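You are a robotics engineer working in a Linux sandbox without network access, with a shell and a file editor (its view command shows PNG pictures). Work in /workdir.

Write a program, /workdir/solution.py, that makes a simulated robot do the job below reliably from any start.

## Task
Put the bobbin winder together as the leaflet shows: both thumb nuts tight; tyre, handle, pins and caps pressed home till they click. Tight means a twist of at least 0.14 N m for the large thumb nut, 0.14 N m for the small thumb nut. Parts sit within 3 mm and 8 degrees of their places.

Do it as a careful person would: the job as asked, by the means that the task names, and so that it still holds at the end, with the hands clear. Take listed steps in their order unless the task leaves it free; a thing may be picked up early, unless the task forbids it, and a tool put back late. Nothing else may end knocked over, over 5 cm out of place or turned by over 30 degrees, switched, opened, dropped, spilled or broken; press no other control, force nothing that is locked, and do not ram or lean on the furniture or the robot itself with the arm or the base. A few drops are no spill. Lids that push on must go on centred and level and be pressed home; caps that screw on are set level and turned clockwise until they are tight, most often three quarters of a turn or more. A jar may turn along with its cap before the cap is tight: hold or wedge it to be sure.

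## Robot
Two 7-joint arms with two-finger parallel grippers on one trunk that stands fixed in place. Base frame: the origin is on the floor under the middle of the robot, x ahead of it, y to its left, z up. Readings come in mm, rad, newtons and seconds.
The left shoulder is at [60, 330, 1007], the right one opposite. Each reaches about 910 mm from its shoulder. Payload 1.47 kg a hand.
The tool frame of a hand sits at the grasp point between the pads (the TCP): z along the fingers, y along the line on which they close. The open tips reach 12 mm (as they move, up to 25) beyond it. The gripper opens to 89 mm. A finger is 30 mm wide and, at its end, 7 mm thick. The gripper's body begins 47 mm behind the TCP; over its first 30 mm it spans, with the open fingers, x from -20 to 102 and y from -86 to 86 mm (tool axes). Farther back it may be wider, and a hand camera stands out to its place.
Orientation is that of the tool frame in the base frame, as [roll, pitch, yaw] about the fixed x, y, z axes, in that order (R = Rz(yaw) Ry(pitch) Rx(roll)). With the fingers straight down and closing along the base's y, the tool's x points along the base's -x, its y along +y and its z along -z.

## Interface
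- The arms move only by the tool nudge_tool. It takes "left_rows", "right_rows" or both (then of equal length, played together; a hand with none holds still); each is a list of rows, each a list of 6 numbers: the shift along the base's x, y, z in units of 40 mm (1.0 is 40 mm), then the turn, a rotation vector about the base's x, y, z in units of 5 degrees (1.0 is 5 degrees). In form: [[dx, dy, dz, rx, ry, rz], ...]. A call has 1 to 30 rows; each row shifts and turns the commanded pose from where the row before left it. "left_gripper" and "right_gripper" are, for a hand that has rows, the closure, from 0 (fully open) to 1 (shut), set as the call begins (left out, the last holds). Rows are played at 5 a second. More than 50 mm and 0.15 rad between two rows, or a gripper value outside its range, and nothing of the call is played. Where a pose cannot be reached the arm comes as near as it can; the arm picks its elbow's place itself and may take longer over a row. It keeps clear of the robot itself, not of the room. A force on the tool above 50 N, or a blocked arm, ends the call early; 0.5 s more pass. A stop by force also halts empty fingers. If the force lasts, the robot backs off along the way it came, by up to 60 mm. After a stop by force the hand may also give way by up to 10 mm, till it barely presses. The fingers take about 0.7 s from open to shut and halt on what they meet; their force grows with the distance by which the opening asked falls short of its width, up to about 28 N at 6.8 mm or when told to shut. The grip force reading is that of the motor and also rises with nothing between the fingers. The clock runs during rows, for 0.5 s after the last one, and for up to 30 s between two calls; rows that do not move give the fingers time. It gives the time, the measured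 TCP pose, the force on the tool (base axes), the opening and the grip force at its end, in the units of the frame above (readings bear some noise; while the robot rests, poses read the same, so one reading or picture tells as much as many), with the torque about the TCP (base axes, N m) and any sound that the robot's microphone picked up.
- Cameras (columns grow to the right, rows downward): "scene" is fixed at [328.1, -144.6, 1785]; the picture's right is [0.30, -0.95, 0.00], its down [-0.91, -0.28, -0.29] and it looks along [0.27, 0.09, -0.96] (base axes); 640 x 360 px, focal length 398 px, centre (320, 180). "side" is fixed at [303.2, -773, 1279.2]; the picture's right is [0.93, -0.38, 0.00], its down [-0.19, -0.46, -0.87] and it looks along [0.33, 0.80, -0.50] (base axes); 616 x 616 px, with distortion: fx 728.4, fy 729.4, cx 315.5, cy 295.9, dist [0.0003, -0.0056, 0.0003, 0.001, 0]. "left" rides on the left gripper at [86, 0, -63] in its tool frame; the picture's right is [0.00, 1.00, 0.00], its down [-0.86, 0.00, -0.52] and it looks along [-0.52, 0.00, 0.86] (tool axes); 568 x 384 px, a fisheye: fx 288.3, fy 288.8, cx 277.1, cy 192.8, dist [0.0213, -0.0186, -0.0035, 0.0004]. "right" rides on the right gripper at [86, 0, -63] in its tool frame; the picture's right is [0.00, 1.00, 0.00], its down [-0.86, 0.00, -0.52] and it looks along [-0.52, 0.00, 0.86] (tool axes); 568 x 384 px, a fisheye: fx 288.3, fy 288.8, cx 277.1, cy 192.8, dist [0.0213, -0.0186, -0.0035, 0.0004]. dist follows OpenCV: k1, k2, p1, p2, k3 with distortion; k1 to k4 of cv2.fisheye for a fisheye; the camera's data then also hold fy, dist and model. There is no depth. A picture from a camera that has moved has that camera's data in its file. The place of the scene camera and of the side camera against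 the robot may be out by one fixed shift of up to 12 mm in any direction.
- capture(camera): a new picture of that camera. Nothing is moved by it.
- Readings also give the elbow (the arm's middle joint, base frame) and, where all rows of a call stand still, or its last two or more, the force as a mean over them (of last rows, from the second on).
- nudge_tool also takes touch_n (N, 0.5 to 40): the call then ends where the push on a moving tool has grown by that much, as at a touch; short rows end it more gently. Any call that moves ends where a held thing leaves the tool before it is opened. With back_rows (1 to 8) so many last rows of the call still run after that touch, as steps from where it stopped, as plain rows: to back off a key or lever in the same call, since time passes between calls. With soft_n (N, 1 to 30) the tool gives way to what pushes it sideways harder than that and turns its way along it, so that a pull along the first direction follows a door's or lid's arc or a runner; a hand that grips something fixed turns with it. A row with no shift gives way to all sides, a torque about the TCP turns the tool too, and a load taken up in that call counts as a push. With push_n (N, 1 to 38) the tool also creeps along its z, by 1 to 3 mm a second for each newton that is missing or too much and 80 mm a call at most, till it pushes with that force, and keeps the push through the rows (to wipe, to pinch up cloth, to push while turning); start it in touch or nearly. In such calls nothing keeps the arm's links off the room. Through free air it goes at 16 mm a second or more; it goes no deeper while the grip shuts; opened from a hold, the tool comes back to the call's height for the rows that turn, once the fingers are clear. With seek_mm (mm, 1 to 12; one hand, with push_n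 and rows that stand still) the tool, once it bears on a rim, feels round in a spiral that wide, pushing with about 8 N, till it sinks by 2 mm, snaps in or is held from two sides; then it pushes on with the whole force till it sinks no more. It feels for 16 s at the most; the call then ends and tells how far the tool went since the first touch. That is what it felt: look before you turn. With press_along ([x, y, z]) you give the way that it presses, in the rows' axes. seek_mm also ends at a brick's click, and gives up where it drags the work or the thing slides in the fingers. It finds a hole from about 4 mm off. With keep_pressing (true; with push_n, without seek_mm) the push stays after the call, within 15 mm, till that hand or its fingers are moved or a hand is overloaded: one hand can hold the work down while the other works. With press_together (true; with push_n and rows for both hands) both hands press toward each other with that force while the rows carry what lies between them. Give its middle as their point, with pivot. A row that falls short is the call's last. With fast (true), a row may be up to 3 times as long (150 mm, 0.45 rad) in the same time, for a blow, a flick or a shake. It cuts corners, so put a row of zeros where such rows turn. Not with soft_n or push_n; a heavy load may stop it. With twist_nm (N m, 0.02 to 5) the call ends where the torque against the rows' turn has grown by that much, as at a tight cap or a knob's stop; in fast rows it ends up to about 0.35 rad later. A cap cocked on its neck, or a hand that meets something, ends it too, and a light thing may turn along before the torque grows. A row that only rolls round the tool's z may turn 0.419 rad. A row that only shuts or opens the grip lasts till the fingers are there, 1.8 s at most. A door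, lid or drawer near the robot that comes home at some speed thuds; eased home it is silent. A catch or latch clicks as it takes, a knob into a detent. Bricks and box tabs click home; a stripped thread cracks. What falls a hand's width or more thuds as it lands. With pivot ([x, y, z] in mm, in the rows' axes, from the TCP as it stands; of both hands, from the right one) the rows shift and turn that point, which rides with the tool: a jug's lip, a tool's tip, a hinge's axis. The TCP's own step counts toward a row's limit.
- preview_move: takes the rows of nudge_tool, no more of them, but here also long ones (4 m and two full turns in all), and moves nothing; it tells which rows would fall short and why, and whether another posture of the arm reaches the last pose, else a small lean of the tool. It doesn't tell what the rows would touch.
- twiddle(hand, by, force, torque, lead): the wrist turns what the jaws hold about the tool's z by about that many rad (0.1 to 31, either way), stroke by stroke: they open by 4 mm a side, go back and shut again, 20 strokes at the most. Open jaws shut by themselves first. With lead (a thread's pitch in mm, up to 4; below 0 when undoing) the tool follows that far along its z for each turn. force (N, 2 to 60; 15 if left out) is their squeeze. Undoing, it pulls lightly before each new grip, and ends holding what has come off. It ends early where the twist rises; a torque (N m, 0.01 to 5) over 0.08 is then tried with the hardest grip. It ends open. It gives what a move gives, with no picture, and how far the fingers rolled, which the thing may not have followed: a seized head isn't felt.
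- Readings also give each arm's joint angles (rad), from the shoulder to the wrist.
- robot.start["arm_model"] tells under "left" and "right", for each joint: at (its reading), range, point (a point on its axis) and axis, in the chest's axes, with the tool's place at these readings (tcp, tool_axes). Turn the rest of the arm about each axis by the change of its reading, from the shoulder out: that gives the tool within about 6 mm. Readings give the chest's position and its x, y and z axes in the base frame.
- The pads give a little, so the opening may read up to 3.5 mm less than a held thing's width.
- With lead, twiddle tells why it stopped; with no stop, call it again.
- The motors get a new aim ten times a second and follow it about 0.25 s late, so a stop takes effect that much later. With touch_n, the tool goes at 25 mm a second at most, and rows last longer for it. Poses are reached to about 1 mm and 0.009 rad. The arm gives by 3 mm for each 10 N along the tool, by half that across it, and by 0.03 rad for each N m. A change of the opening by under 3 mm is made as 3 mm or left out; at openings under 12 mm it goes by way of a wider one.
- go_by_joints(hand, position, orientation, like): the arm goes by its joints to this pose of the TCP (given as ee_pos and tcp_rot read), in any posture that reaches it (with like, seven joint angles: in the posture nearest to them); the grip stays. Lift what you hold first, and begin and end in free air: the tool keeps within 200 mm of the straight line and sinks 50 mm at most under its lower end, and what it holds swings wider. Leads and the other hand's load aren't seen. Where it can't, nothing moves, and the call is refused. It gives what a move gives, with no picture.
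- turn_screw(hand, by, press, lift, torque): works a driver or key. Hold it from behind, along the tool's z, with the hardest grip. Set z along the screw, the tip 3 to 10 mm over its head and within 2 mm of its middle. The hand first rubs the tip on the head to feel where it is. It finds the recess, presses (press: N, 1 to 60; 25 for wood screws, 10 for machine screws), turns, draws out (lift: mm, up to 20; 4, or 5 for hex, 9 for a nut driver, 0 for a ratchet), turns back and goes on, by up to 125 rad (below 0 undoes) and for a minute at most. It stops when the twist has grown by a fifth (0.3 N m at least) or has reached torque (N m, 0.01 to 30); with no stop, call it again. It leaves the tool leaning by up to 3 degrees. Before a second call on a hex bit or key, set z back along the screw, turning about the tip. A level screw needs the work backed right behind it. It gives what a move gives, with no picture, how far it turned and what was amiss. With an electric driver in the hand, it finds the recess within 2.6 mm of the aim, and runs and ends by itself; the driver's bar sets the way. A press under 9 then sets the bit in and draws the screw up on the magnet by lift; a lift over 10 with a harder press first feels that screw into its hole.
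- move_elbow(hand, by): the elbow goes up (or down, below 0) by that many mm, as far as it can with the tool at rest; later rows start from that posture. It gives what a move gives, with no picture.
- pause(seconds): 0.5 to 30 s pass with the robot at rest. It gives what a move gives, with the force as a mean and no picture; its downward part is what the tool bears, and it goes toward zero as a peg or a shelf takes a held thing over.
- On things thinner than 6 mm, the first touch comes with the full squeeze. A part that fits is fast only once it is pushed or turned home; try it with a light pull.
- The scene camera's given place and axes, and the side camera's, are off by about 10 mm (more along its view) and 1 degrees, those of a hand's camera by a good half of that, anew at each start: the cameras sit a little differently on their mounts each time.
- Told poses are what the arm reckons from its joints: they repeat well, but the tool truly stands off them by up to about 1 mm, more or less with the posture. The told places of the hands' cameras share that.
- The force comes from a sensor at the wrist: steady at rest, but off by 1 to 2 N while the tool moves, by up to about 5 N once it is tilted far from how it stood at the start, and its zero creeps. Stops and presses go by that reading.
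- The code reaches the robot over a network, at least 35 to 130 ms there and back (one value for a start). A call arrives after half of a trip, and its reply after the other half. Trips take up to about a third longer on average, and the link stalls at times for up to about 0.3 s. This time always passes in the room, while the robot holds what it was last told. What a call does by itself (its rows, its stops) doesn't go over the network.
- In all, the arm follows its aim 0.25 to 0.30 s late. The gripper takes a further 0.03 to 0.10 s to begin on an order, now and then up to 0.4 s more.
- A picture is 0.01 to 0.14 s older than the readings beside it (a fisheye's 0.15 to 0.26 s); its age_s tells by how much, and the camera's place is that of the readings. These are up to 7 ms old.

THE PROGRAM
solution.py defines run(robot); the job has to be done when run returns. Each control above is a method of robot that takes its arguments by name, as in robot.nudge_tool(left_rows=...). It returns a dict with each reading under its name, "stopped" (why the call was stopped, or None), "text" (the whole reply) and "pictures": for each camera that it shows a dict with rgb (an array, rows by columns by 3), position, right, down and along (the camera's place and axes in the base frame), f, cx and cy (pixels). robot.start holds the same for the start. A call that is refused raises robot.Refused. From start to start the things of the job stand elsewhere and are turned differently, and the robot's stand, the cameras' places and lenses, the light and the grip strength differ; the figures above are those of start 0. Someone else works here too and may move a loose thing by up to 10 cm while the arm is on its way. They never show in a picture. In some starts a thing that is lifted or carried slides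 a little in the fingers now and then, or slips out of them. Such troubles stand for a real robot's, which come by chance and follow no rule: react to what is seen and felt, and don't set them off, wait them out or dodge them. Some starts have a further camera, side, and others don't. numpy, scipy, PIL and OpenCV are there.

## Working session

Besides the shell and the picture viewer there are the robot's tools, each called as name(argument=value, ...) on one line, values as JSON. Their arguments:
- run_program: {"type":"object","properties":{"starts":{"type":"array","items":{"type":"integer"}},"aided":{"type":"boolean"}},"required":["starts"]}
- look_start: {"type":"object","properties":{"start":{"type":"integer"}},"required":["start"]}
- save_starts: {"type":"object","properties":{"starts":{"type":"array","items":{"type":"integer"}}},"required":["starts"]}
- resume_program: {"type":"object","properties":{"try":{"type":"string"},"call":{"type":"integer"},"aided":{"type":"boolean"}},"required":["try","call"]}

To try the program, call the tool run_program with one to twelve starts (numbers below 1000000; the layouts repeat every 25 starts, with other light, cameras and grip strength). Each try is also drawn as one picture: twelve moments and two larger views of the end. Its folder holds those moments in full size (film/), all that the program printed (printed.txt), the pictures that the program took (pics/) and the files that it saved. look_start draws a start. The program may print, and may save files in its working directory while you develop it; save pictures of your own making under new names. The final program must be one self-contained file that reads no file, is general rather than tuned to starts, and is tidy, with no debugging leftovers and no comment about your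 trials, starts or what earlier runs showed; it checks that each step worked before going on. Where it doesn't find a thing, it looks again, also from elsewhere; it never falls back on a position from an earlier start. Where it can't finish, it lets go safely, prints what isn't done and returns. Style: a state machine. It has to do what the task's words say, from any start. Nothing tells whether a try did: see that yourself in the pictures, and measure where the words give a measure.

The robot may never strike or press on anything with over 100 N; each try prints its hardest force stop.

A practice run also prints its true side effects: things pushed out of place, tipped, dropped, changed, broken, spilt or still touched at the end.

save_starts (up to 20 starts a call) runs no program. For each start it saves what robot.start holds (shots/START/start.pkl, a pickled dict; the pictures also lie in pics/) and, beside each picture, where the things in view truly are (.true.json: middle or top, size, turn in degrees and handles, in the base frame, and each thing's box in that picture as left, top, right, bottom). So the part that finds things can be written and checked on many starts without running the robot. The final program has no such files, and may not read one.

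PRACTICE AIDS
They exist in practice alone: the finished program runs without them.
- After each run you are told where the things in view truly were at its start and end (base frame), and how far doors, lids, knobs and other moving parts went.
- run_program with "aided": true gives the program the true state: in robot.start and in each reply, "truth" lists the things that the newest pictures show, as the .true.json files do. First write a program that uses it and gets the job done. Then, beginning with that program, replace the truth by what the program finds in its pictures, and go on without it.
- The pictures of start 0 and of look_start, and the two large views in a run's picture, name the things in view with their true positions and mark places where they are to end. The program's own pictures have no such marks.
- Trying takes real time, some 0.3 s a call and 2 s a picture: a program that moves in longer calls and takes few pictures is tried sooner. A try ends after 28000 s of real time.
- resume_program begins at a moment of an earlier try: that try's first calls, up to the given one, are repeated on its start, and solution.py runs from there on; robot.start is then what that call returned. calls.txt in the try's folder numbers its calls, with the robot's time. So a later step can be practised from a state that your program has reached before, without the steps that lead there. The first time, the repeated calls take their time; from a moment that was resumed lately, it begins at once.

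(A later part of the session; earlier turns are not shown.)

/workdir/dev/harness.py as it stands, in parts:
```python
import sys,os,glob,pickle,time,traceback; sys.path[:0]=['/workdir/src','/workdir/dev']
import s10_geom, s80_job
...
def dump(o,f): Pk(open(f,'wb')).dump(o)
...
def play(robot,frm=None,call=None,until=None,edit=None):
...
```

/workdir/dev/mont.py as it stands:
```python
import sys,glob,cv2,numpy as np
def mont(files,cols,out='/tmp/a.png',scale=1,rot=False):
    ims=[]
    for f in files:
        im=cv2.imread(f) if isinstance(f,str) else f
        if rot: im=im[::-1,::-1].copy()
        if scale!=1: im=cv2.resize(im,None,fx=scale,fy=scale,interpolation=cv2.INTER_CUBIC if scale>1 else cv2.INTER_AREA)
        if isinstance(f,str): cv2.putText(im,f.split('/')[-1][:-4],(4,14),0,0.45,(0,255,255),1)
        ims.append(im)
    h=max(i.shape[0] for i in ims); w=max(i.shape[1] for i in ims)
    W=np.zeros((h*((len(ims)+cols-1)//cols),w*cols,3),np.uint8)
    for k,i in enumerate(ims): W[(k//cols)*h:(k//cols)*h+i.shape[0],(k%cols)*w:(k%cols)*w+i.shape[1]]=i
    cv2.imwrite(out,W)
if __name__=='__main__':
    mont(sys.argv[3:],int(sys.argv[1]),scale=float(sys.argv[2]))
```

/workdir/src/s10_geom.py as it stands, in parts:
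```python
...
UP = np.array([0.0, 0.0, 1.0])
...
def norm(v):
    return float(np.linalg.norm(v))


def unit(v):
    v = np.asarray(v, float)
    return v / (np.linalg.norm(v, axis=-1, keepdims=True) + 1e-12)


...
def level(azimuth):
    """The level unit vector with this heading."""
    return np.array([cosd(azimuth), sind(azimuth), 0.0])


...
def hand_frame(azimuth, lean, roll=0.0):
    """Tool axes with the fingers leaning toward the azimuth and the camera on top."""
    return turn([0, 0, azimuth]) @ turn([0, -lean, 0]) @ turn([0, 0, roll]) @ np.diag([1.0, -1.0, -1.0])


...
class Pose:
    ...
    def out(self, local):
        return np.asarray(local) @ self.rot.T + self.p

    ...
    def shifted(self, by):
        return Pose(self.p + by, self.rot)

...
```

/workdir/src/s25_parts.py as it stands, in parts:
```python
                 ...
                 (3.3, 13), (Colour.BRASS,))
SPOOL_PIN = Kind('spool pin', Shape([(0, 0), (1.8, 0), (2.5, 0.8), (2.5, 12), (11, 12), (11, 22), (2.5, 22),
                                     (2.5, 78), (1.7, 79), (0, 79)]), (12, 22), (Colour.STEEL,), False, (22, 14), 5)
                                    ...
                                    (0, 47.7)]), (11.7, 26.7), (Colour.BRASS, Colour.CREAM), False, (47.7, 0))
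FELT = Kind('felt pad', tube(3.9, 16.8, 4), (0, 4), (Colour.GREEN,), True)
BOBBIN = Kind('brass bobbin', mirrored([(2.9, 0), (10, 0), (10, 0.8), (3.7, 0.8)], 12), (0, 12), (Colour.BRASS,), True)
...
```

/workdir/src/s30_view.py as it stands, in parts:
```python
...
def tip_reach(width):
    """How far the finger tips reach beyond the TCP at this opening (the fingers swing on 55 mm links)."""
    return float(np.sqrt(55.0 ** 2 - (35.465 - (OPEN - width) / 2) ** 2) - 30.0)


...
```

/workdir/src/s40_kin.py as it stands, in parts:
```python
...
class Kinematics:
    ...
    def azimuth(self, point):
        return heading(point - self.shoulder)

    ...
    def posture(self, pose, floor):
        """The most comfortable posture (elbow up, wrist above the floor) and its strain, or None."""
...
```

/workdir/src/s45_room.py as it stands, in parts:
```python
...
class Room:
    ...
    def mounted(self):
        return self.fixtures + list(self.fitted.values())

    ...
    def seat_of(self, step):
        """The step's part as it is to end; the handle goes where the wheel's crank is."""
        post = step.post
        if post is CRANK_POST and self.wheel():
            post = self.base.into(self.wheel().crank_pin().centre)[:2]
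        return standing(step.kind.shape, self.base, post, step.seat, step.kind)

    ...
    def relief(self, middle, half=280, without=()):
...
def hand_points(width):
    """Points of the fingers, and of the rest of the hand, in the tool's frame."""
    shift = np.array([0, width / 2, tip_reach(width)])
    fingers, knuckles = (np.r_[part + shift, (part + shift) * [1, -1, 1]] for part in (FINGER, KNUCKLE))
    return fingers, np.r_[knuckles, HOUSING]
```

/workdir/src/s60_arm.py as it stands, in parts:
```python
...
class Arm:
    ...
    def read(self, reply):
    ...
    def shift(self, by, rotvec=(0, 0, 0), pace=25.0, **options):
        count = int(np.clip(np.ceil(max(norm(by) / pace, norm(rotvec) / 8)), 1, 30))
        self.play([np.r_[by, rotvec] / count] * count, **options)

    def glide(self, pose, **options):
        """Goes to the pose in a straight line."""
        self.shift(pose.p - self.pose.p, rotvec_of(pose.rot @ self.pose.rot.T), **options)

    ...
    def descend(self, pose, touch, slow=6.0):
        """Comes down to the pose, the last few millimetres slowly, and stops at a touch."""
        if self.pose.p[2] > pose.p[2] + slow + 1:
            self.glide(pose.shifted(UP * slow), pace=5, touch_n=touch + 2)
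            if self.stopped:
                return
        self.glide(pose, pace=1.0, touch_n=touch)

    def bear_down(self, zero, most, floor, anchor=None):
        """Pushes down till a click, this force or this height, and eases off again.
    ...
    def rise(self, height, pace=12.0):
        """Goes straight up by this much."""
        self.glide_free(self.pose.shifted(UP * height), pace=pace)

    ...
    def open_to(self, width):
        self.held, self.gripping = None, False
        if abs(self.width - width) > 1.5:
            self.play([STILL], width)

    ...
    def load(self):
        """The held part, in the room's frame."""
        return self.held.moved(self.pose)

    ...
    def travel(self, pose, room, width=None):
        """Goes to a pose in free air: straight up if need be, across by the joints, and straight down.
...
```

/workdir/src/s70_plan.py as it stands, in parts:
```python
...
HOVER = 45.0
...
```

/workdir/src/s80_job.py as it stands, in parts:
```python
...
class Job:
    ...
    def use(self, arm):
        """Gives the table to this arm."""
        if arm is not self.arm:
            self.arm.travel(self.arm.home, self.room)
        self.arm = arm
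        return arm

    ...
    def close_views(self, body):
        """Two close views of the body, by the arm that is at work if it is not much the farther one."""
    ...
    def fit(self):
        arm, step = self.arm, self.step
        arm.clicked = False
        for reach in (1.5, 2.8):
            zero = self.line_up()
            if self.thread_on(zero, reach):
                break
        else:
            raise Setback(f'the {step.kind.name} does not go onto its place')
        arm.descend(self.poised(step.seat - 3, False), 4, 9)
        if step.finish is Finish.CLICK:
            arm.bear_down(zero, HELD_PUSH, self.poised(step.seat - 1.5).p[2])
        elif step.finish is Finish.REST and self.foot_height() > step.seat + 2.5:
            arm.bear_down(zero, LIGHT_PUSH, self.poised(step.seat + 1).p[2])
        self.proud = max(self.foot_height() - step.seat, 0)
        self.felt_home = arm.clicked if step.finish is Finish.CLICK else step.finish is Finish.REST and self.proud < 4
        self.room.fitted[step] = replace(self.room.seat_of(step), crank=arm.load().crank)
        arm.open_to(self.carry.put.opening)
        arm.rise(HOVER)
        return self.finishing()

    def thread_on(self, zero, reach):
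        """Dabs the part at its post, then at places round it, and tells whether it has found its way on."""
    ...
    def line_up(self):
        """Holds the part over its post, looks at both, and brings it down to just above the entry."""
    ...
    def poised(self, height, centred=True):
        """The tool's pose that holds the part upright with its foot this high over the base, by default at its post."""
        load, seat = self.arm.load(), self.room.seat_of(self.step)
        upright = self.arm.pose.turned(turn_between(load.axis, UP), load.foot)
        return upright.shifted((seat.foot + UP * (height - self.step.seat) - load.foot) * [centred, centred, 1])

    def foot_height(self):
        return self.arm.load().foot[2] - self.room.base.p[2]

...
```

```bash
cd /workdir && cat src/s45_room.py; sed -n 1,137p src/s20_shape.py
```

```text
from s35_base import *
from s40_kin import *
# ----------------------------------------------------------------------------
# The room as a map of heights, and the hand as a cloud of points
# ----------------------------------------------------------------------------

BOARD_HALF = np.array([130.0, 120.0])
BOARD_THICK = 8.0
PEG, SOCKET = rod(3.5, 7, 0.8), tube(3, 8, 12)
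BOSS = Shape([(0, 0), (6, 0), (6, 8), (2.5, 8), (2.5, 14), (0, 14)])
BOARD_PEGS = (
    {(-95, -85): BOSS, (-95, -25): BOSS, (-95, 30): PEG, (-20, -70): BOSS, (-20, 0): PEG,
     (75, -70): SOCKET, (75, 0): PEG, (75, 70): SOCKET},
    {(-95, 87): PEG, (-95, 25): PEG, (-95, -89): PEG, (-25, 87): PEG, (-25, 25): PEG, (65, -48): PEG},
)


@dataclass(eq=False)
class Body:
    """A turned thing in the room; a part of the kit has a kind, and a wheel also the direction of its crank."""

    shape: Shape
    centre: np.ndarray
    axis: np.ndarray
    kind: Kind = None
    crank: np.ndarray = None

    @property
    def foot(self):
        return self.centre - self.axis * self.shape.height / 2

    def moved(self, pose):
        crank = None if self.crank is None else pose.rot @ self.crank
        return Body(self.shape, pose.out(self.centre), pose.rot @ self.axis, self.kind, crank)

    def crank_pin(self):
        centre = self.foot + CRANK_RADIUS * self.crank + (WHEEL_FACE + CRANK_PIN.height / 2) * self.axis
        return Body(CRANK_PIN, centre, self.axis)

    def points(self):
        points = place(self.shape.skin, self.centre, self.axis)
        return points if self.crank is None else np.r_[points, self.crank_pin().points()]


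def standing(shape, pose, spot, lift=0.0, kind=None):
    """A body that stands at this spot of a level frame."""
    return Body(shape, pose.out([*spot, lift + shape.height / 2]), UP, kind)


class Relief:
    """Heights on a millimetre grid round a place."""

    def __init__(self, middle, half, floor):
        self.corner, self.floor = np.round(np.asarray(middle[:2]) - half), floor
        self.heights = np.full((2 * np.broadcast_to(half, 2)).astype(int), floor, np.float32)
        self.grown = {}

    def cells(self, points):
        index = (points[..., :2] - self.corner + 0.5).astype(np.int32)
        return (np.clip(index[..., 0], 0, self.heights.shape[0] - 1),
                np.clip(index[..., 1], 0, self.heights.shape[1] - 1))

    def add_points(self, points):
        np.maximum.at(self.heights, self.cells(points), points[:, 2].astype(np.float32))
        return self

    def add_plate(self, top, half):
        corners = top.out(rectangle(half))
        mask = np.zeros(self.heights.shape, np.uint8)
        cv2.fillConvexPoly(mask, np.round((corners[:, :2] - self.corner)[:, ::-1] * 16).astype(np.int32), 1, shift=4)
        self.heights[mask > 0] = np.maximum(self.heights[mask > 0], top.p[2])

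    def under(self, points, margin=0):
        """The greatest height within this margin of each point; the least, for a margin below 0."""
        if margin not in self.grown:
            self.grown[margin] = (cv2.dilate if margin >= 0 else cv2.erode)(self.heights, disc_kernel(abs(margin)))
        return self.grown[margin][self.cells(points)]

    def gap(self, points, margin):
        """How far the lowest of these points (along the last axis but one) stays above the heights."""
        return (points[..., 2] - self.under(points, margin)).min(-1)


class Room:
    """All that is known of the work place."""

    def __init__(self, base):
        self.base = base
        self.table = base.p[2] - BASE_THICK
        self.boards = []        # (pose of the top, pegs)
        self.bulky = np.zeros((0, 3))
        self.front = -np.inf    # where the table ends toward the robot
        self.loose = []
        self.fixtures = [standing(shape, base, spot) for spot, shape in FIXTURES.items()]
        self.fitted = {}        # step: body

    def mounted(self):
        return self.fixtures + list(self.fitted.values())

    def move_base(self, base):
        for body in self.mounted():
            vars(body).update(vars(body.moved(base @ self.base.inverse())))
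        self.base = base

    def wheel(self):
        return next((body for body in self.fitted.values() if body.kind is WHEEL), None)

    def seat_of(self, step):
        """The step's part as it is to end; the handle goes where the wheel's crank is."""
        post = step.post
        if post is CRANK_POST and self.wheel():
            post = self.base.into(self.wheel().crank_pin().centre)[:2]
        return standing(step.kind.shape, self.base, post, step.seat, step.kind)

    def pegs(self):
        return [standing(shape, top, spot) for top, pegs in self.boards for spot, shape in pegs.items()]

    def rims(self):
        """The corners of the rectangles that the base and the boards show."""
        rims = [self.base.out(rectangle(half, z)) for half, z in ((LINE_HALF, 0), (BASE_HALF, 0), (BASE_HALF, -BASE_THICK))]
        return rims + [top.out(rectangle(BOARD_HALF, z)) for top, _ in self.boards for z in (0, -BOARD_THICK)]

    def ground(self, middle, half):
        """The table with the boards and the base's plate."""
        relief = Relief(middle, half, self.table)
        for top, _ in self.boards:
            relief.add_plate(top, BOARD_HALF)
        relief.add_plate(self.base, BASE_HALF)
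        return relief

    def relief(self, middle, half=280, without=()):
        relief = self.ground(middle, half)
        inside = (np.abs(self.bulky[:, :2] - middle[:2]) < half).all(1)
        for shift in itertools.product((0, 1), (0, 1), (0,)):
            relief.add_points(self.bulky[inside] + shift)
        for body in self.mounted() + self.pegs() + self.loose:
            if body not in without and (np.abs(body.centre[:2] - middle[:2]) < half).all():
                relief.add_points(body.points())
        return relief

    def overview(self):
        return self.relief(self.base.p, np.array([450, 850]))


def prism(outline, half, spacing):
    """Points on a prism: its outline (n x 2) gives the last two coordinates, and it spans +-half in the first."""
    outline = np.array(outline, float)
    rim = np.concatenate([np.linspace(a, b, int(np.ceil(norm(b - a) / spacing)), endpoint=False)
                          for a, b in zip(outline, np.roll(outline, -1, 0))])
    grid = np.stack(np.meshgrid(*(np.arange(lo, hi, spacing) for lo, hi in zip(rim.min(0), rim.max(0)))), -1)
    face = np.array([p for p in grid.reshape(-1, 2)
                     if cv2.pointPolygonTest(outline.astype(np.float32), tuple(p), True) > spacing / 2]).reshape(-1, 2)
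    layers = np.linspace(-half, half, int(np.ceil(2 * half / spacing)) + 1)
    return np.concatenate([np.c_[np.full(len(rim), x), rim] for x in layers]
                          + [np.c_[np.full(len(face), x), face] for x in (-half, half)])


PAD_HALF, PAD_LENGTH = 16.0, 38.0
FINGER = np.r_[prism([(0, 0), (7, 0), (7, -PAD_LENGTH), (0, -PAD_LENGTH)], PAD_HALF, 3.6),
               prism([(8, -8), (12, -8), (12, -PAD_LENGTH), (8, -PAD_LENGTH)], 11, 4.5)]
KNUCKLE = prism([(7, -38), (18, -38), (32, -60), (53, -72), (12, -72)], 17, 10)
HOUSING = np.concatenate([
    prism([(-26, -47), (26, -47), (38, -85), (38, -155), (-38, -155), (-38, -85)], 52, 14),
    prism([(-36, -84), (-59, -84), (-59, -122), (-36, -122)], 17, 12),
    prism([(78, -84), (101, -71), (111, -92), (89, -105), (38, -135), (38, -110)], 20, 10),
    prism([(-45, -155), (45, -155), (45, -290), (-45, -290)], 45, 30)])[:, [1, 0, 2]]


@lru_cache(64)
def hand_points(width):
    """Points of the fingers, and of the rest of the hand, in the tool's frame."""
    shift = np.array([0, width / 2, tip_reach(width)])
    fingers, knuckles = (np.r_[part + shift, (part + shift) * [1, -1, 1]] for part in (FINGER, KNUCKLE))
    return fingers, np.r_[knuckles, HOUSING]
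from s10_geom import *
# ----------------------------------------------------------------------------
# Turned shapes
# ----------------------------------------------------------------------------


class Shape:
    """A turned body, given by its profile: (radius, height) corners from the foot's bore outward, up and back in.

    Points in the shape's own frame have z along its axis and their origin at half its height.
    """

    CELL = 0.1

    def __init__(self, profile):
        corners = np.array(profile, float)
        self.height = corners[:, 1].max()
        self.radius = corners[:, 0].max()
        self.size = float(np.hypot(self.radius, self.height / 2))
        self.corners = corners - [0, self.height / 2]
        self.next = np.roll(self.corners, -1, 0)
        side = self.next - self.corners
        self.length = np.linalg.norm(side, axis=1)
        self.normal = np.c_[side[:, 1], -side[:, 0]] / self.length[:, None]
        self.real = np.maximum(self.corners[:, 0], self.next[:, 0]) > 0
        grid = np.zeros((int(self.height / self.CELL) + 5, int(self.radius / self.CELL) + 5), np.uint8)
        cv2.fillPoly(grid, [np.round(corners / self.CELL + [0, 2]).astype(np.int32)], 1)
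        self.solid = cv2.erode(grid, np.ones((3, 3), np.uint8)) > 0
        self.outlines = {}

    def seen(self, points, eye):
        """Which of these points on the surface the body does not hide from the eye."""
        steps = np.r_[0.4, np.arange(0.8, 2 * self.size, 0.8)]
        path = points[:, None] + unit(eye - points)[:, None] * steps[:, None]
        col = np.minimum(np.hypot(path[..., 0], path[..., 1]) / self.CELL, self.solid.shape[1] - 1).astype(int)
        row = np.clip((path[..., 2] + self.height / 2) / self.CELL + 2.5, 0, self.solid.shape[0] - 1).astype(int)
        return ~self.solid[row, col].any(1)

    def outline(self, polar, distance):
        """Points, tangents and weights of the edges that an eye in the x-z plane sees."""
        key = (int(round(polar / 3)), int(round(np.log(distance) / 0.2)))
        if key not in self.outlines:
            eye = np.exp(0.2 * key[1]) * np.array([sind(3 * key[0] + 0.1), 0, cosd(3 * key[0] + 0.1)])
            pieces = [*self._rims(eye), *self._flanks(eye)]
            points, tangents, weights = (np.concatenate(column) for column in zip(*pieces))
            keep = weights > 0
            keep[keep] = self.seen(points[keep], eye)
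            self.outlines[key] = points[keep], tangents[keep], weights[keep]
        return self.outlines[key]

    def _rims(self, eye):
        for i, (r, z) in enumerate(self.corners):
            if r == 0:
                continue
            count = int(np.clip(2.2 * r, 10, 48))
            a = (np.arange(count) + 0.5) * 2 * np.pi / count
            radial = np.c_[np.cos(a), np.sin(a), np.zeros(count)]
            points, tangents = radial * r + z * UP, cross(UP, radial)
            sight = unit(eye - points)
            before, after = self.normal[i - 1], self.normal[i]
            facing = [((radial * n[0] + n[1] * UP) * sight).sum(1) > 0 for n in (before, after)]
            convex = before[0] * after[1] - before[1] * after[0] > 0
            crease = 0.5 * (before @ after < cosd(30))
            weight = np.where(facing[0] != facing[1], 1.0 * convex, crease * facing[0])
            yield points, tangents, weight * np.linalg.norm(cross(tangents, sight), axis=1) * 2 * np.pi * r / count

    def _flanks(self, eye):
        for a, b, n, length in zip(self.corners, self.next, self.normal, self.length):
            if n[0] < 0.2 or length < 1.2:
                continue
            cosine = (n @ a - n[1] * eye[2]) / (n[0] * eye[0])
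            if abs(cosine) < 1:
                count = int(np.ceil(length / 2.8))
                rz = a + (b - a) * ((np.arange(count) + 0.5) / count)[:, None]
                for sign in (1, -1):
                    plane = np.array([[cosine, sign * np.sqrt(1 - cosine ** 2), 0], UP])
                    points, tangents = rz @ plane, np.tile((b - a) / length @ plane, (count, 1))
                    shown = np.linalg.norm(cross(tangents, unit(eye - points)), axis=1)
                    yield points, tangents, shown * length / count

    def edges(self, centre, axis, eye):
        """The outline in the base frame."""
        sight = eye - centre
        first = unit(sight - (sight @ axis) * axis + 1e-6)
        frame = np.array([first, cross(axis, first), axis])
        points, tangents, weights = self.outline(angle(sight, axis), norm(sight))
        return centre + points @ frame, tangents @ frame, weights

    def girth(self, heights, margin):
        """The outer radius at these heights, with a margin all round."""
        radii = (self.solid * np.arange(self.solid.shape[1])).max(1) * self.CELL + margin
        inside = np.abs(heights) < self.height / 2 + margin
        return inside * radii[np.clip((heights + self.height / 2) / self.CELL + 2, 4, len(radii) - 6).astype(int)]

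    def depth(self, axis):
        """How far the lowest point lies under the middle."""
        slope = np.sqrt(max(1 - axis[2] ** 2, 0))
        return float((self.corners[:, 0] * slope - self.corners[:, 1] * axis[2]).max())

    @cached_property
    def balance(self):
        """The height of the centre of mass over the middle."""
        masses = self.solid @ np.arange(self.solid.shape[1])
        return float(masses @ (np.arange(len(masses)) - 2) / masses.sum() * self.CELL - self.height / 2)

    @cached_property
    def rests(self):
        """The tilts of the axis at which the body can lie on level ground."""
        hull = cv2.convexHull(np.r_[self.corners, self.corners * [-1, 1]].astype(np.float32))[:, 0].astype(float)
        tilts = []
        for a, b in zip(hull, np.roll(hull, -1, 0)):
            side = unit(b - a)
            margin = min(side @ ([0, self.balance] - a), side @ (b - [0, self.balance]))
            if side[1] >= 0 and margin > 2.3:
                tilts.append(float(np.degrees(np.arctan2(abs(side[1]), side[0]))))
        return sorted(tilts)

    @cached_property
    def tipping(self):
        """The tilt up to which the body falls back onto its foot."""
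        foot = self.corners[self.corners[:, 1] < 1.1 - self.height / 2, 0].max()
        return float(np.degrees(np.arctan2(foot, self.balance + self.height / 2)))

    @cached_property
    def skin(self):
        """Points all over the surface, close enough for a millimetre grid."""
        rings = []
        for a, b, length in zip(self.corners[self.real], self.next[self.real], self.length[self.real]):
            for r, z in np.linspace(a, b, int(np.ceil(length / 0.7)), endpoint=False):
                around = np.linspace(0, 2 * np.pi, int(2 * np.pi * r / 0.7) + 1, endpoint=False)
                rings.append(np.c_[r * np.cos(around), r * np.sin(around), np.full(len(around), z)])
        return np.concatenate(rings)


def place(points, centre, axis):
    """Points of a shape's own frame in the base frame."""
    return centre + points @ np.array([*across(axis), axis])
```

```bash
cd /workdir && ls runs/031_start28 runs/031_start28/pics | head -30; ls runs/031_start28/pics | wc -l; cat runs/031_start28/pics/$(ls runs/031_start28/pics | grep json | tail -1) | head -c 600
```

```text
runs/031_start28:
calls.txt
ck
film
film.png
fits.png
out.txt
pics
printed.txt
solution.py
v

runs/031_start28/pics:
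1389_left.json
1389_left.png
1391_scene.json
1391_scene.png
1465_scene.json
1465_scene.png
1469_scene.json
1469_scene.png
1473_scene.json
1473_scene.png
1477_scene.json
1477_scene.png
1481_scene.json
1481_scene.png
1485_scene.json
1485_scene.png
1489_scene.json
78
{"position": [346.8, -38.2, 1805.5], "right": [0.1486, -0.9889, 0.0], "down": [-0.9344, -0.1404, -0.3273], "along": [0.3237, 0.0487, -0.9449], "f": 484.3, "cx": 320.0, "cy": 180.0, "age_s": 0.13}
```

```bash
cd /workdir && python - <<'E'
import cv2,glob,json,numpy as np,sys
sys.path.insert(0,'dev'); from mont import mont
ims=[]
for f in sorted(glob.glob('runs/031_start28/pics/*scene.png')):
    j=json.load(open(f[:-3]+'json')); d=np.array([767,182,780.])-j['position']; z=d@j['along']; u,v=int(j['cx']+j['f']*(d@j['right'])/z),int(j['cy']+j['f']*(d@j['down'])/z)
    im=cv2.resize(cv2.imread(f)[v-25:v+25,u-25:u+25],None,fx=3,fy=3,interpolation=cv2.INTER_CUBIC); cv2.putText(im,f.split('/')[-1][:4],(2,12),0,0.45,(0,255,255),1); ims.append(im)
mont(ims,10)
E
```

```text
(no output)
```

View /tmp/a.png

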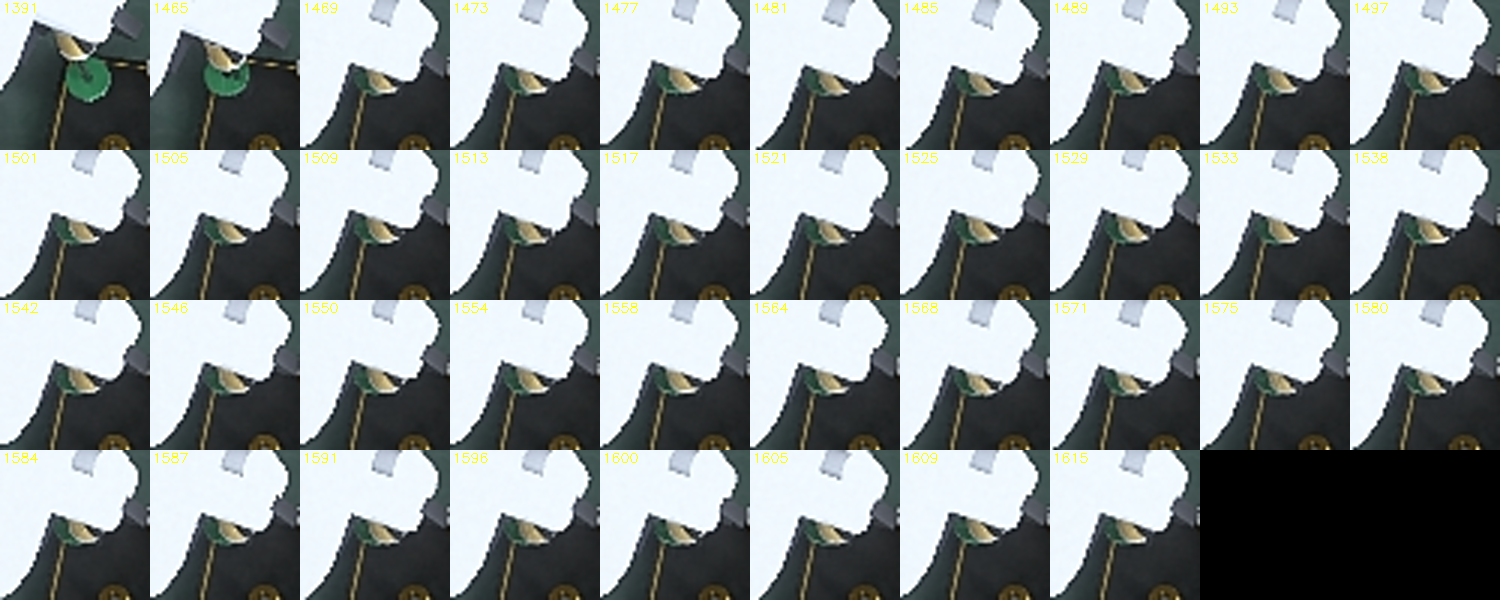

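```bash
cd /workdir && python - <<'E'
import re
p='src/s80_job.py'; s=open(p).read()
s=s.replace("""        for reach in (1.5, 2.8):
            zero = self.line_up()""","""        for reach in (1.5, 2.8, 4.0):
            zero = self.line_up()""")
s=s.replace("""        arm.descend(self.poised(step.seat - 3, False), 4, 9)
""","""        if step.post is SPOOL_SOCKET and step.kind is not SPOOL_PIN:
            arm.glide(self.poised(self.foot_height()), pace=0.5)    # the pin has play in its socket: draw it upright
        arm.descend(self.poised(step.seat - 3, False), 4, 9)
""")
open(p,'w').write(s)
E
cat > solution.py <<'E'
import sys; sys.path.insert(0,'/workdir/dev')
from harness import *
def run(robot):
    def edit(job,state):
        arm,step,room=job.arm,job.step,job.room
        def truth(tag):
            t=robot.capture(camera='scene')['truth']
            f=[x for x in t if x['name']=='felt pad']
            print('   T',tag,[(x['centre'],x['tilt'],x['yaw']) for x in t if x['name'] in ('felt pad','spool pin')])
            return np.r_[np.array(f[0]['centre'][:2])-[767,182.3],0] if f else np.zeros(3)
        arm.clicked=False; zero=job.line_up(); truth('start')
        arm.glide(job.poised(82).shifted([-3.5,0.5,0])); arm.descend(job.poised(75).shifted([-3.5,0.5,0]),4,8)
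        if job.foot_height()>76.5: arm.shift(UP*4); assert job.thread_on(zero,2.8)
        truth('on')
        rng=np.random.default_rng(5)
        for i in range(14):
            off=level(200*i)*(0.5 if i==0 else 3.5)
            arm.glide(job.poised(45 if i==0 else 60).shifted(off),pace=5)
            arm.descend(job.poised(step.seat-3,False),4,9); d=truth('  z%.1f F%s'%(job.foot_height(),arm.force))
            if norm(d)>5: break
        else: raise SystemExit
        room.fitted[step]=room.seat_of(step); arm.open_to(36); arm.rise(HOVER); d=truth('released')
        views=job.close_views(room.fitted[step]); dump((room,step,views),'ck/adrift.pkl')
        felt=[b for b in room.fitted.values() if b.kind is FELT][0]
        best=None
        for a in job.arms:
          for yaw in range(0,360,10):
            for lean in (10,20,30):
              for roll in range(-180,180,10):
                rot=hand_frame(a.joints.azimuth(felt.centre),lean,roll)
                if yaw or abs(rot[:,1]@unit(d))<0.93 or abs(rot[2,1])>0.2: continue
                pose=Pose(felt.centre-UP*1-rot@[0,0,tip_reach(34)-2],rot)
                rel=room.relief(felt.centre,without=[b for b in room.mounted() if norm((b.centre-felt.centre)[:2])<2])
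                g=rel.gap(pose.out(np.concatenate([*hand_points(60),*hand_points(34)])),2); c=a.posture(pose,room)[1]
                if g>1 and (best is None or c<best[0]): best=(c,a,pose)
        c,a,pose=best; print('stance',c,a.side); job.use(a); a.travel(pose.shifted(UP*60),room,60); a.descend(pose,4); truth('round')
        for w in (54,48,42,38,35): a.play([STILL],w); truth('w %.1f F%s'%(a.width,a.force))
        a.open_to(44); a.rise(60); truth('done')
        raise SystemExit
    try: play(robot,frm=(29,28),call=1315,edit=edit)
    except SystemExit: pass
E
```

```text
(no output)
```

resume_program(try="029_start28", call=1315, aided=true)

```text
start 28: the program ran to its end; ended at 1943 s after 60 calls; force stops 0; side effects: winder spool is still touched; picture: runs/034_start28/film.png
truly, at the start (base frame, mm): brass spacer middle [613.0, -12.0, 745.0], turned 63.0 degrees; brass spacer middle [830.0, 112.0, 745.0], turned 41.0 degrees; bobbin spindle middle [623.0, 107.0, 761.0], turned -121.0 degrees; brass bobbin middle [594.0, -350.0, 746.0], turned 106.0 degrees; drive wheel middle [720.0, -304.0, 761.0], turned -160.0 degrees; tension disc middle [598.0, 289.0, 758.0], turned -88.0 degrees; tension disc middle [596.0, 349.0, 758.0], turned -88.0 degrees; tension spring middle [747.0, 321.0, 754.0], turned 114.0 degrees; felt pad middle [672.0, 306.0, 758.0], turned -88.0 degrees; cotton spool middle [765.0, 379.0, 769.0], turned -88.0 degrees; rubber tyre middle [522.0, -289.0, 744.0], turned -13.0 degrees; bobbin cap middle [672.0, -160.0, 755.0], turned -90.0 degrees; large thumb nut middle [679.0, -394.0, 747.0], turned -112.0 degrees; crank handle middle [609.0, 60.0, 748.0], turned -99.0 degrees; small thumb nut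 middle [634.0, 543.0, 746.0], turned -7.0 degrees; spool pin middle [781.0, 250.0, 751.0], turned -29.0 degrees
truly, at the end (base frame, mm): brass spacer middle [737.0, 90.0, 761.0], turned 71.0 degrees; bobbin spindle middle [737.0, 91.0, 787.0], turned -137.0 degrees; brass bobbin middle [738.0, 91.0, 793.0], turned 136.0 degrees; drive wheel middle [737.0, 31.0, 779.0], turned -90.0 degrees; tension disc middle [705.0, 148.0, 773.0], turned 99.0 degrees; tension disc middle [705.0, 148.0, 768.0], turned -13.0 degrees; tension spring middle [705.0, 148.0, 782.0], turned 25.0 degrees; felt pad middle [767.0, 183.0, 781.0], turned -96.0 degrees; cotton spool middle [767.0, 185.0, 838.0], turned -119.0 degrees; rubber tyre middle [737.0, 91.0, 773.0], turned 16.0 degrees; bobbin cap middle [672.0, -160.0, 755.0], turned -90.0 degrees; large thumb nut middle [737.0, 30.0, 798.0], turned -65.0 degrees; crank handle middle [737.0, -2.0, 796.0], turned -166.0 degrees; small thumb nut middle [705.0, 148.0, 794.0], turned -15.0 degrees; spool pin middle [767.0, 183.0, 796.0], turned 143.0 degrees; spool cap middle [670.0, 376.0, 754.0], turned -88.0 degrees
```

```bash
cd /workdir; f=$(ls -d runs/* | tail -1)/out.txt; grep -v "    #" $f | cut -c1-170
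```

```text
   base 61 [737.02  90.36 755.82] 0.09
   held [ 0.02 -0.21 -0.09] 0.4 m 0.61 slid [-0.05 -0.17 -0.23] 0.5 m 0.61
   T start [([765.0, 182.0, 780.0], 4, -95.0), ([765.0, 182.0, 796.0], 4, 143.0)]
   T on [([765.0, 182.0, 780.0], 3, -95.0), ([765.0, 182.0, 796.0], 3, 143.0)]
   T   z26.6 F[0.  0.9 0.3] [([767.0, 182.0, 781.0], 1, -95.0), ([768.0, 182.0, 796.0], 1, 143.0)]
   T   z26.3 F[-1.   2.   3.3] [([766.0, 182.0, 780.0], 3, -96.0), ([765.0, 182.0, 796.0], 3, 143.0)]
   T   z55.6 F[-0.2 -0.7 -0.4] [([768.0, 183.0, 780.0], 3, -97.0), ([768.0, 183.0, 796.0], 3, 143.0)]
   T   z26.1 F[0.1 1.5 0.4] [([766.0, 182.0, 781.0], 2, -97.0), ([766.0, 182.0, 796.0], 2, 143.0)]
   T   z61.5 F[ 0.1 -0.5  0.3] [([767.0, 184.0, 781.0], 3, -99.0), ([768.0, 184.0, 796.0], 3, 143.0)]
   T   z26.2 F[-0.9  0.4 -0.2] [([767.0, 182.0, 781.0], 0, -99.0), ([767.0, 182.0, 796.0], 0, 143.0)]
   T   z45.1 F[-0.3 -1.4 -0.7] [([766.0, 183.0, 781.0], 3, -97.0), ([766.0, 184.0, 796.0], 3, 143.0)]
   T   z26.7 F[-1.   0.7  0.1] [([768.0, 181.0, 781.0], 1, -98.0), ([768.0, 182.0, 796.0], 2, 143.0)]
   T   z26.6 F[0.8 0.  0.6] [([765.0, 182.0, 781.0], 2, -93.0), ([765.0, 183.0, 796.0], 3, 143.0)]
   T   z30.3 F[-0.7 -0.2 -0.9] [([768.0, 183.0, 781.0], 3, -94.0), ([769.0, 182.0, 796.0], 3, 143.0)]
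   T   z26.1 F[0.  1.8 0.5] [([766.0, 182.0, 781.0], 1, -94.0), ([766.0, 182.0, 796.0], 2, 143.0)]
   T   z59.1 F[-0.9 -0.3 -0.9] [([768.0, 182.0, 781.0], 3, -93.0), ([768.0, 183.0, 796.0], 3, 143.0)]
   T   z26.0 F[0.3 0.8 0.1] [([766.0, 182.0, 781.0], 1, -94.0), ([766.0, 182.0, 796.0], 2, 143.0)]
   T   z60.2 F[-0.6 -1.1 -0.9] [([767.0, 183.0, 781.0], 2, -96.0), ([767.0, 183.0, 796.0], 2, 143.0)]
```

```bash
cd /workdir && python - <<'E'
s=open('solution.py').read()
a=s.index("        arm.glide(job.poised(82)"); b=s.index("        room.fitted[step]=room.seat_of(step)")
s=s[:a]+"""        rng=np.random.default_rng(5)
        for i in range(50):
            off=level(rng.uniform(-120,120))*rng.uniform(0,2.5)
            arm.glide(job.poised(82).shifted(off),pace=5); arm.descend(job.poised(75).shifted(off),4,8); d=truth('dab z%.1f %s'%(job.foot_height(),off))
            if norm(d)<5 and arm.stopped: arm.bear_down(zero,7,job.poised(75.5).p[2]); d=truth(' pushed')
            arm.shift(UP*(82-job.foot_height()),pace=5)
            if norm(d)>5: break
        else: raise SystemExit
        assert job.thread_on(zero,2.8) or job.thread_on(zero,4)
        arm.glide(job.poised(job.foot_height()),pace=0.5); arm.descend(job.poised(step.seat-3,False),4,9)
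"""+s[b:]
open('solution.py','w').write(s)
E
```

```text
(no output)
```

resume_program(try="029_start28", call=1315, aided=true)

```text
start 28: the program ran to its end; ended at 2151 s after 313 calls; force stops 0; side effects: winder spool is still touched; picture: runs/035_start28/film.png
truly, at the start (base frame, mm): brass spacer middle [613.0, -12.0, 745.0], turned 63.0 degrees; brass spacer middle [830.0, 112.0, 745.0], turned 41.0 degrees; bobbin spindle middle [623.0, 107.0, 761.0], turned -121.0 degrees; brass bobbin middle [594.0, -350.0, 746.0], turned 106.0 degrees; drive wheel middle [720.0, -304.0, 761.0], turned -160.0 degrees; tension disc middle [598.0, 289.0, 758.0], turned -88.0 degrees; tension disc middle [596.0, 349.0, 758.0], turned -88.0 degrees; tension spring middle [747.0, 321.0, 754.0], turned 114.0 degrees; felt pad middle [672.0, 306.0, 758.0], turned -88.0 degrees; cotton spool middle [765.0, 379.0, 769.0], turned -88.0 degrees; rubber tyre middle [522.0, -289.0, 744.0], turned -13.0 degrees; bobbin cap middle [672.0, -160.0, 755.0], turned -90.0 degrees; large thumb nut middle [679.0, -394.0, 747.0], turned -112.0 degrees; crank handle middle [609.0, 60.0, 748.0], turned -99.0 degrees; small thumb nut middle [634.0, 543.0, 746.0], turned -7.0 degrees; spool pin middle [781.0, 250.0, 751.0], turned -29.0 degrees
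truly, at the end (base frame, mm): brass spacer middle [737.0, 90.0, 761.0], turned 71.0 degrees; bobbin spindle middle [737.0, 91.0, 787.0], turned -137.0 degrees; brass bobbin middle [738.0, 91.0, 793.0], turned 136.0 degrees; drive wheel middle [737.0, 30.0, 779.0], turned -90.0 degrees; tension disc middle [705.0, 148.0, 773.0], turned 99.0 degrees; tension disc middle [705.0, 148.0, 768.0], turned -13.0 degrees; tension spring middle [705.0, 148.0, 782.0], turned 25.0 degrees; felt pad middle [767.0, 182.0, 780.0], turned -95.0 degrees; cotton spool middle [767.0, 183.0, 859.0], turned -112.0 degrees; rubber tyre middle [737.0, 91.0, 773.0], turned 16.0 degrees; bobbin cap middle [672.0, -160.0, 755.0], turned -90.0 degrees; large thumb nut middle [737.0, 30.0, 798.0], turned -65.0 degrees; crank handle middle [737.0, -3.0, 796.0], turned -166.0 degrees; small thumb nut middle [705.0, 148.0, 794.0], turned -14.0 degrees; spool pin middle [767.0, 182.0, 795.0], turned 143.0 degrees; spool cap middle [670.0, 376.0, 754.0], turned -88.0 degrees
```

```bash
cd /workdir; f=$(ls -d runs/* | tail -1)/out.txt; grep -c "T dab" $f; grep -v "    #" $f | tail -16 | cut -c1-170
```

```text
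50
   T  pushed [([766.0, 181.0, 780.0], 1, -95.0), ([766.0, 182.0, 795.0], 1, 143.0)]
   T dab z78.5 [2.1  1.07 0.  ] [([766.0, 181.0, 780.0], 1, -95.0), ([766.0, 182.0, 795.0], 1, 143.0)]
   T  pushed [([766.0, 181.0, 780.0], 1, -95.0), ([766.0, 182.0, 795.0], 1, 143.0)]
   T dab z78.4 [-0.85  1.6   0.  ] [([766.0, 181.0, 780.0], 1, -95.0), ([766.0, 182.0, 795.0], 1, 143.0)]
   T  pushed [([766.0, 181.0, 780.0], 1, -95.0), ([766.0, 182.0, 795.0], 1, 143.0)]
   T dab z76.4 [0.1  0.37 0.  ] [([767.0, 181.0, 780.0], 0, -95.0), ([767.0, 182.0, 795.0], 0, 143.0)]
   T dab z78.3 [1.33 1.65 0.  ] [([767.0, 181.0, 780.0], 1, -95.0), ([767.0, 182.0, 795.0], 1, 143.0)]
   T dab z75.4 [ 1.27 -0.56  0.  ] [([767.0, 181.0, 780.0], 0, -95.0), ([767.0, 182.0, 795.0], 0, 143.0)]
   T dab z73.8 [ 2.39 -0.21  0.  ] [([767.0, 181.0, 780.0], 1, -96.0), ([768.0, 182.0, 795.0], 1, 143.0)]
   T dab z75.2 [ 0.72 -0.7   0.  ] [([767.0, 181.0, 780.0], 0, -95.0), ([767.0, 182.0, 795.0], 0, 143.0)]
   T dab z73.4 [-0.52 -0.91  0.  ] [([766.0, 181.0, 780.0], 1, -95.0), ([766.0, 182.0, 795.0], 1, 143.0)]
   T dab z78.3 [1.99 1.22 0.  ] [([766.0, 181.0, 780.0], 1, -95.0), ([766.0, 182.0, 795.0], 1, 143.0)]
   T dab z74.9 [-0.17  0.8   0.  ] [([767.0, 181.0, 780.0], 1, -95.0), ([767.0, 182.0, 795.0], 1, 143.0)]
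   T dab z75.4 [-0.22  0.42  0.  ] [([766.0, 182.0, 780.0], 1, -95.0), ([766.0, 182.0, 795.0], 1, 143.0)]
   T dab z74.4 [0.08 0.38 0.  ] [([767.0, 182.0, 780.0], 0, -95.0), ([767.0, 182.0, 795.0], 0, 143.0)]
   T dab z76.4 [ 0.17 -0.07  0.  ] [([767.0, 181.0, 780.0], 0, -95.0), ([767.0, 182.0, 795.0], 0, 143.0)]
```

```bash
cd /workdir && f=runs/035_start28/out.txt; grep "   T" $f | awk '{k=$(NF-2) $(NF-1); if (k!=p) print NR": "$0; p=k}' | cut -c1-150 | head -20; echo; grep "   T" runs/033_start28/out.txt | awk '{k=$(NF-2); if (k!=p) print NR": "$0; p=k}' | cut -c1-150 | head; python - <<'E'
import glob,re
for d in sorted(glob.glob('/workdir/runs/02[469]_start*')):
    L=open(d+'/out.txt').read().split('\n'); st=''; out=[]
    for l in L:
        m=re.match(r'([A-Z_]+) #(\d+) (.*) t=',l)
        if m: st=(m.group(1),m.group(3))
        if 'on post' in l and st[1]=='spool pin': out.append(l.split('on post')[1])
        if 'snap' in l and st[1]=='spool pin': out.append(st[0]+l[l.index(' ',6):l.index(' w ')])
    print(d[-11:],*out[-2:])
E
```

```text
1:    T start [([765.0, 182.0, 780.0], 4, -95.0), ([765.0, 182.0, 796.0], 4, 143.0)]
10:    T dab z78.7 [-0.78 -2.37  0.  ] [([765.0, 182.0, 780.0], 3, -95.0), ([765.0, 182.0, 796.0], 3, 143.0)]
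11:    T  pushed [([765.0, 182.0, 780.0], 4, -95.0), ([765.0, 182.0, 796.0], 4, 143.0)]
12:    T dab z78.6 [0.47 0.35 0.  ] [([765.0, 182.0, 780.0], 3, -95.0), ([765.0, 182.0, 796.0], 3, 143.0)]
13:    T  pushed [([765.0, 182.0, 780.0], 4, -95.0), ([765.0, 182.0, 796.0], 4, 143.0)]
14:    T dab z78.7 [ 2.35 -0.66  0.  ] [([765.0, 182.0, 780.0], 3, -95.0), ([765.0, 182.0, 796.0], 3, 143.0)]
15:    T  pushed [([765.0, 182.0, 780.0], 4, -95.0), ([765.0, 182.0, 796.0], 4, 143.0)]
16:    T dab z78.7 [-0.2  2.1  0. ] [([765.0, 182.0, 780.0], 3, -95.0), ([765.0, 182.0, 796.0], 3, 143.0)]
26:    T dab z78.8 [0.   0.05 0.  ] [([766.0, 182.0, 780.0], 2, -95.0), ([766.0, 182.0, 796.0], 2, 143.0)]
28:    T  pushed [([765.0, 182.0, 780.0], 3, -95.0), ([765.0, 182.0, 796.0], 3, 143.0)]
29:    T dab z78.6 [1.09 0.02 0.  ] [([766.0, 182.0, 780.0], 2, -95.0), ([766.0, 182.0, 796.0], 2, 143.0)]
31:    T  pushed [([765.0, 182.0, 780.0], 3, -95.0), ([765.0, 182.0, 796.0], 3, 143.0)]
32:    T dab z78.9 [0.22 0.76 0.  ] [([766.0, 182.0, 780.0], 2, -95.0), ([766.0, 182.0, 796.0], 2, 143.0)]
33:    T  pushed [([765.0, 182.0, 780.0], 3, -95.0), ([765.0, 182.0, 796.0], 3, 143.0)]
34:    T dab z78.7 [ 0.18 -1.74  0.  ] [([765.0, 182.0, 780.0], 2, -95.0), ([765.0, 182.0, 796.0], 2, 143.0)]
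37:    T  pushed [([765.0, 182.0, 780.0], 2, -95.0), ([765.0, 182.0, 795.0], 2, 143.0)]
43:    T dab z74.2 [-0.35 -2.08  0.  ] [([766.0, 183.0, 780.0], 1, -95.0), ([766.0, 182.0, 796.0], 1, 143.0)]
44:    T dab z78.4 [ 2.02 -1.25  0.  ] [([766.0, 183.0, 780.0], 2, -95.0), ([766.0, 182.0, 795.0], 2, 143.0)]
52:    T dab z78.4 [ 0.63 -1.47  0.  ] [([766.0, 183.0, 780.0], 1, -95.0), ([766.0, 182.0, 795.0], 1, 143.0)]
54:    T dab z75.0 [0.79 0.51 0.  ] [([767.0, 182.0, 780.0], 0, -95.0), ([767.0, 182.0, 795.0], 0, 143.0)]

1:    T start [([765.0, 182.0, 780.0], 4, -95.0), ([765.0, 182.0, 796.0], 4, 143.0)]
23:    T pushed [([767.0, 182.0, 780.0], 1, -95.0), ([767.0, 183.0, 795.0], 1, 143.0)]
28:    T at 45 [ 1.5 -1.2  0. ] [([767.0, 183.0, 780.0], 1, -94.0), ([767.0, 183.0, 796.0], 1, 143.0)]
29:    T   z25.9 F[-1.2 -1.5  2.3] [([767.0, 182.0, 780.0], 0, -94.0), ([767.0, 182.0, 795.0], 1, 143.0)]
31:    T at 45 [-1.   2.1  0. ] [([766.0, 183.0, 780.0], 2, -94.0), ([766.0, 183.0, 796.0], 2, 143.0)]
37:    T pushed [([767.0, 183.0, 780.0], 1, -94.0), ([767.0, 183.0, 795.0], 2, 143.0)]
/024_start0
/024_start1 PRESS tcp [30.7 88.1 53.1] F [ 0.6 -1.2 11.3]  [(0.3, 1, 0.46, 0.87), (0.4, 3, 0.49, 0.86)]
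/024_start2 FIT foot [29.7 92.5  0.3] F [ 5.2 -2.1 16.6]  [(0.9, 0, 0.44, 0.75), (0.9, 0, 0.44, 0.75)]
/024_start3 FIT foot [29.4 93.8  1. ] F [ 4.  -0.5 17. ]  [(-0.6, 0, 0.2, 0.78), (4.4, 5, 0.29, 0.81)]
026_start10 FIT foot [29.3 91.5 -0.4] F [ 1.9  0.9 11.4]  [(0.6, 0, 0.44, 0.86), (0.6, 0, 0.44, 0.86)]
026_start11 FIT foot [29.2 93.  -0.4] F [ 2.7 -1.7 14.1]  [(0.1, 1, 0.39, 0.85), (2.3, 2, 0.39, 0.85)]
/026_start4 FIT foot [29.2 92.7 -1.6] F [ 1.   0.2 17.7]  [(0.4, 1, 0.59, 0.8), (0.4, 1, 0.59, 0.8)]
/026_start5 FIT foot [29.4 92.3  1.6] F [ 2.  -0.6  9. ]  [(0.7, 1, 0.39, 0.83), (0.7, 1, 0.39, 0.83)]
/026_start6 FIT foot [28.8 92.2 -0.3] F [ 0.6  0.1 11.2]  [(0.9, 1, 0.46, 0.81), (0.9, 1, 0.46, 0.81)]
/026_start7 FIT foot [30.1 91.9  0.3] F [ 2.  -0.3  9.5]  [(0.2, 1, 0.43, 0.84), (0.2, 1, 0.43, 0.84)]
/026_start8 FIT foot [30.9 91.4 -0.9] F [-0.7 -0.5 13.8]  [(0.1, 1, 0.52, 0.74), (0.1, 1, 0.52, 0.74)]
/026_start9 FIT foot [29.5 93.1 -0.2] F [ 2.6 -1.5 18.6]  [(0.5, 0, 0.48, 0.77), (0.5, 0, 0.48, 0.77)]
029_start25 FIT foot [30.  91.6 -0.5] F [ 3.1 -0.3 18.6]  [(0.1, 0, 0.46, 0.82), (0.2, 0, 0.46, 0.82)]
029_start26 FIT foot [29.1 92.5 -1. ] F [ 1.4  0.4 17.9]  [(0.2, 1, 0.48, 0.8), (0.2, 1, 0.48, 0.8)]
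029_start27 FIT foot [30.5 92.1  0.3] F [ 2.6 -0.1 13.6]  [(0.2, 1, 0.37, 0.82), (0.6, 3, 0.4, 0.82)]
029_start28 PRESS tcp [41.4 88.8 50.2] F [ 2.2  0.3 20.2]  [(0.3, 1, 0.32, 0.89), (0.9, 3, 0.47, 0.87)]
029_start29 FIT foot [29.3 92.9  0.5] F [ 5.4 -2.   8.6]  [(0.7, 0, 0.47, 0.83), (1.0, 0, 0.47, 0.83)]
029_start30 FIT foot [29.1 92.2  0.6] F [ 3.4 -1.4 15.2]  [(-0.1, 1, 0.49, 0.84), (0.0, 0, 0.49, 0.84)]
029_start31 FIT foot [29.8 92.6 -0.3] F [ 3.2 -2.5 12.4]  [(-0.0, 0, 0.48, 0.81), (-0.0, 0, 0.48, 0.81)]
029_start32 FIT foot [29.6 93.  -0.2] F [ 4.2 -1.5 17.7]  [(0.1, 0, 0.42, 0.85), (0.1, 0, 0.42, 0.85)]
029_start33 FIT foot [30.1 92.9  0.4] F [ 2.8  0.1 11.2]  [(0.6, 1, 0.45, 0.8), (0.6, 1, 0.45, 0.8)]
029_start34 FIT foot [30.1 92.8  0.3] F [ 2.6 -0.6 13. ]  [(0.7, 0, 0.47, 0.81), (0.7, 0, 0.47, 0.81)]
029_start35 FIT foot [29.6 92.2  0. ] F [ 1.7 -1.6 13.7]  [(0.4, 0, 0.38, 0.81), (3.8, 2, 0.41, 0.79)]
029_start36 FIT foot [29.  92.3 -0.4] F [ 7.   0.2 12.1]  [(0.6, 1, 0.45, 0.77), (0.6, 1, 0.45, 0.77)]
```

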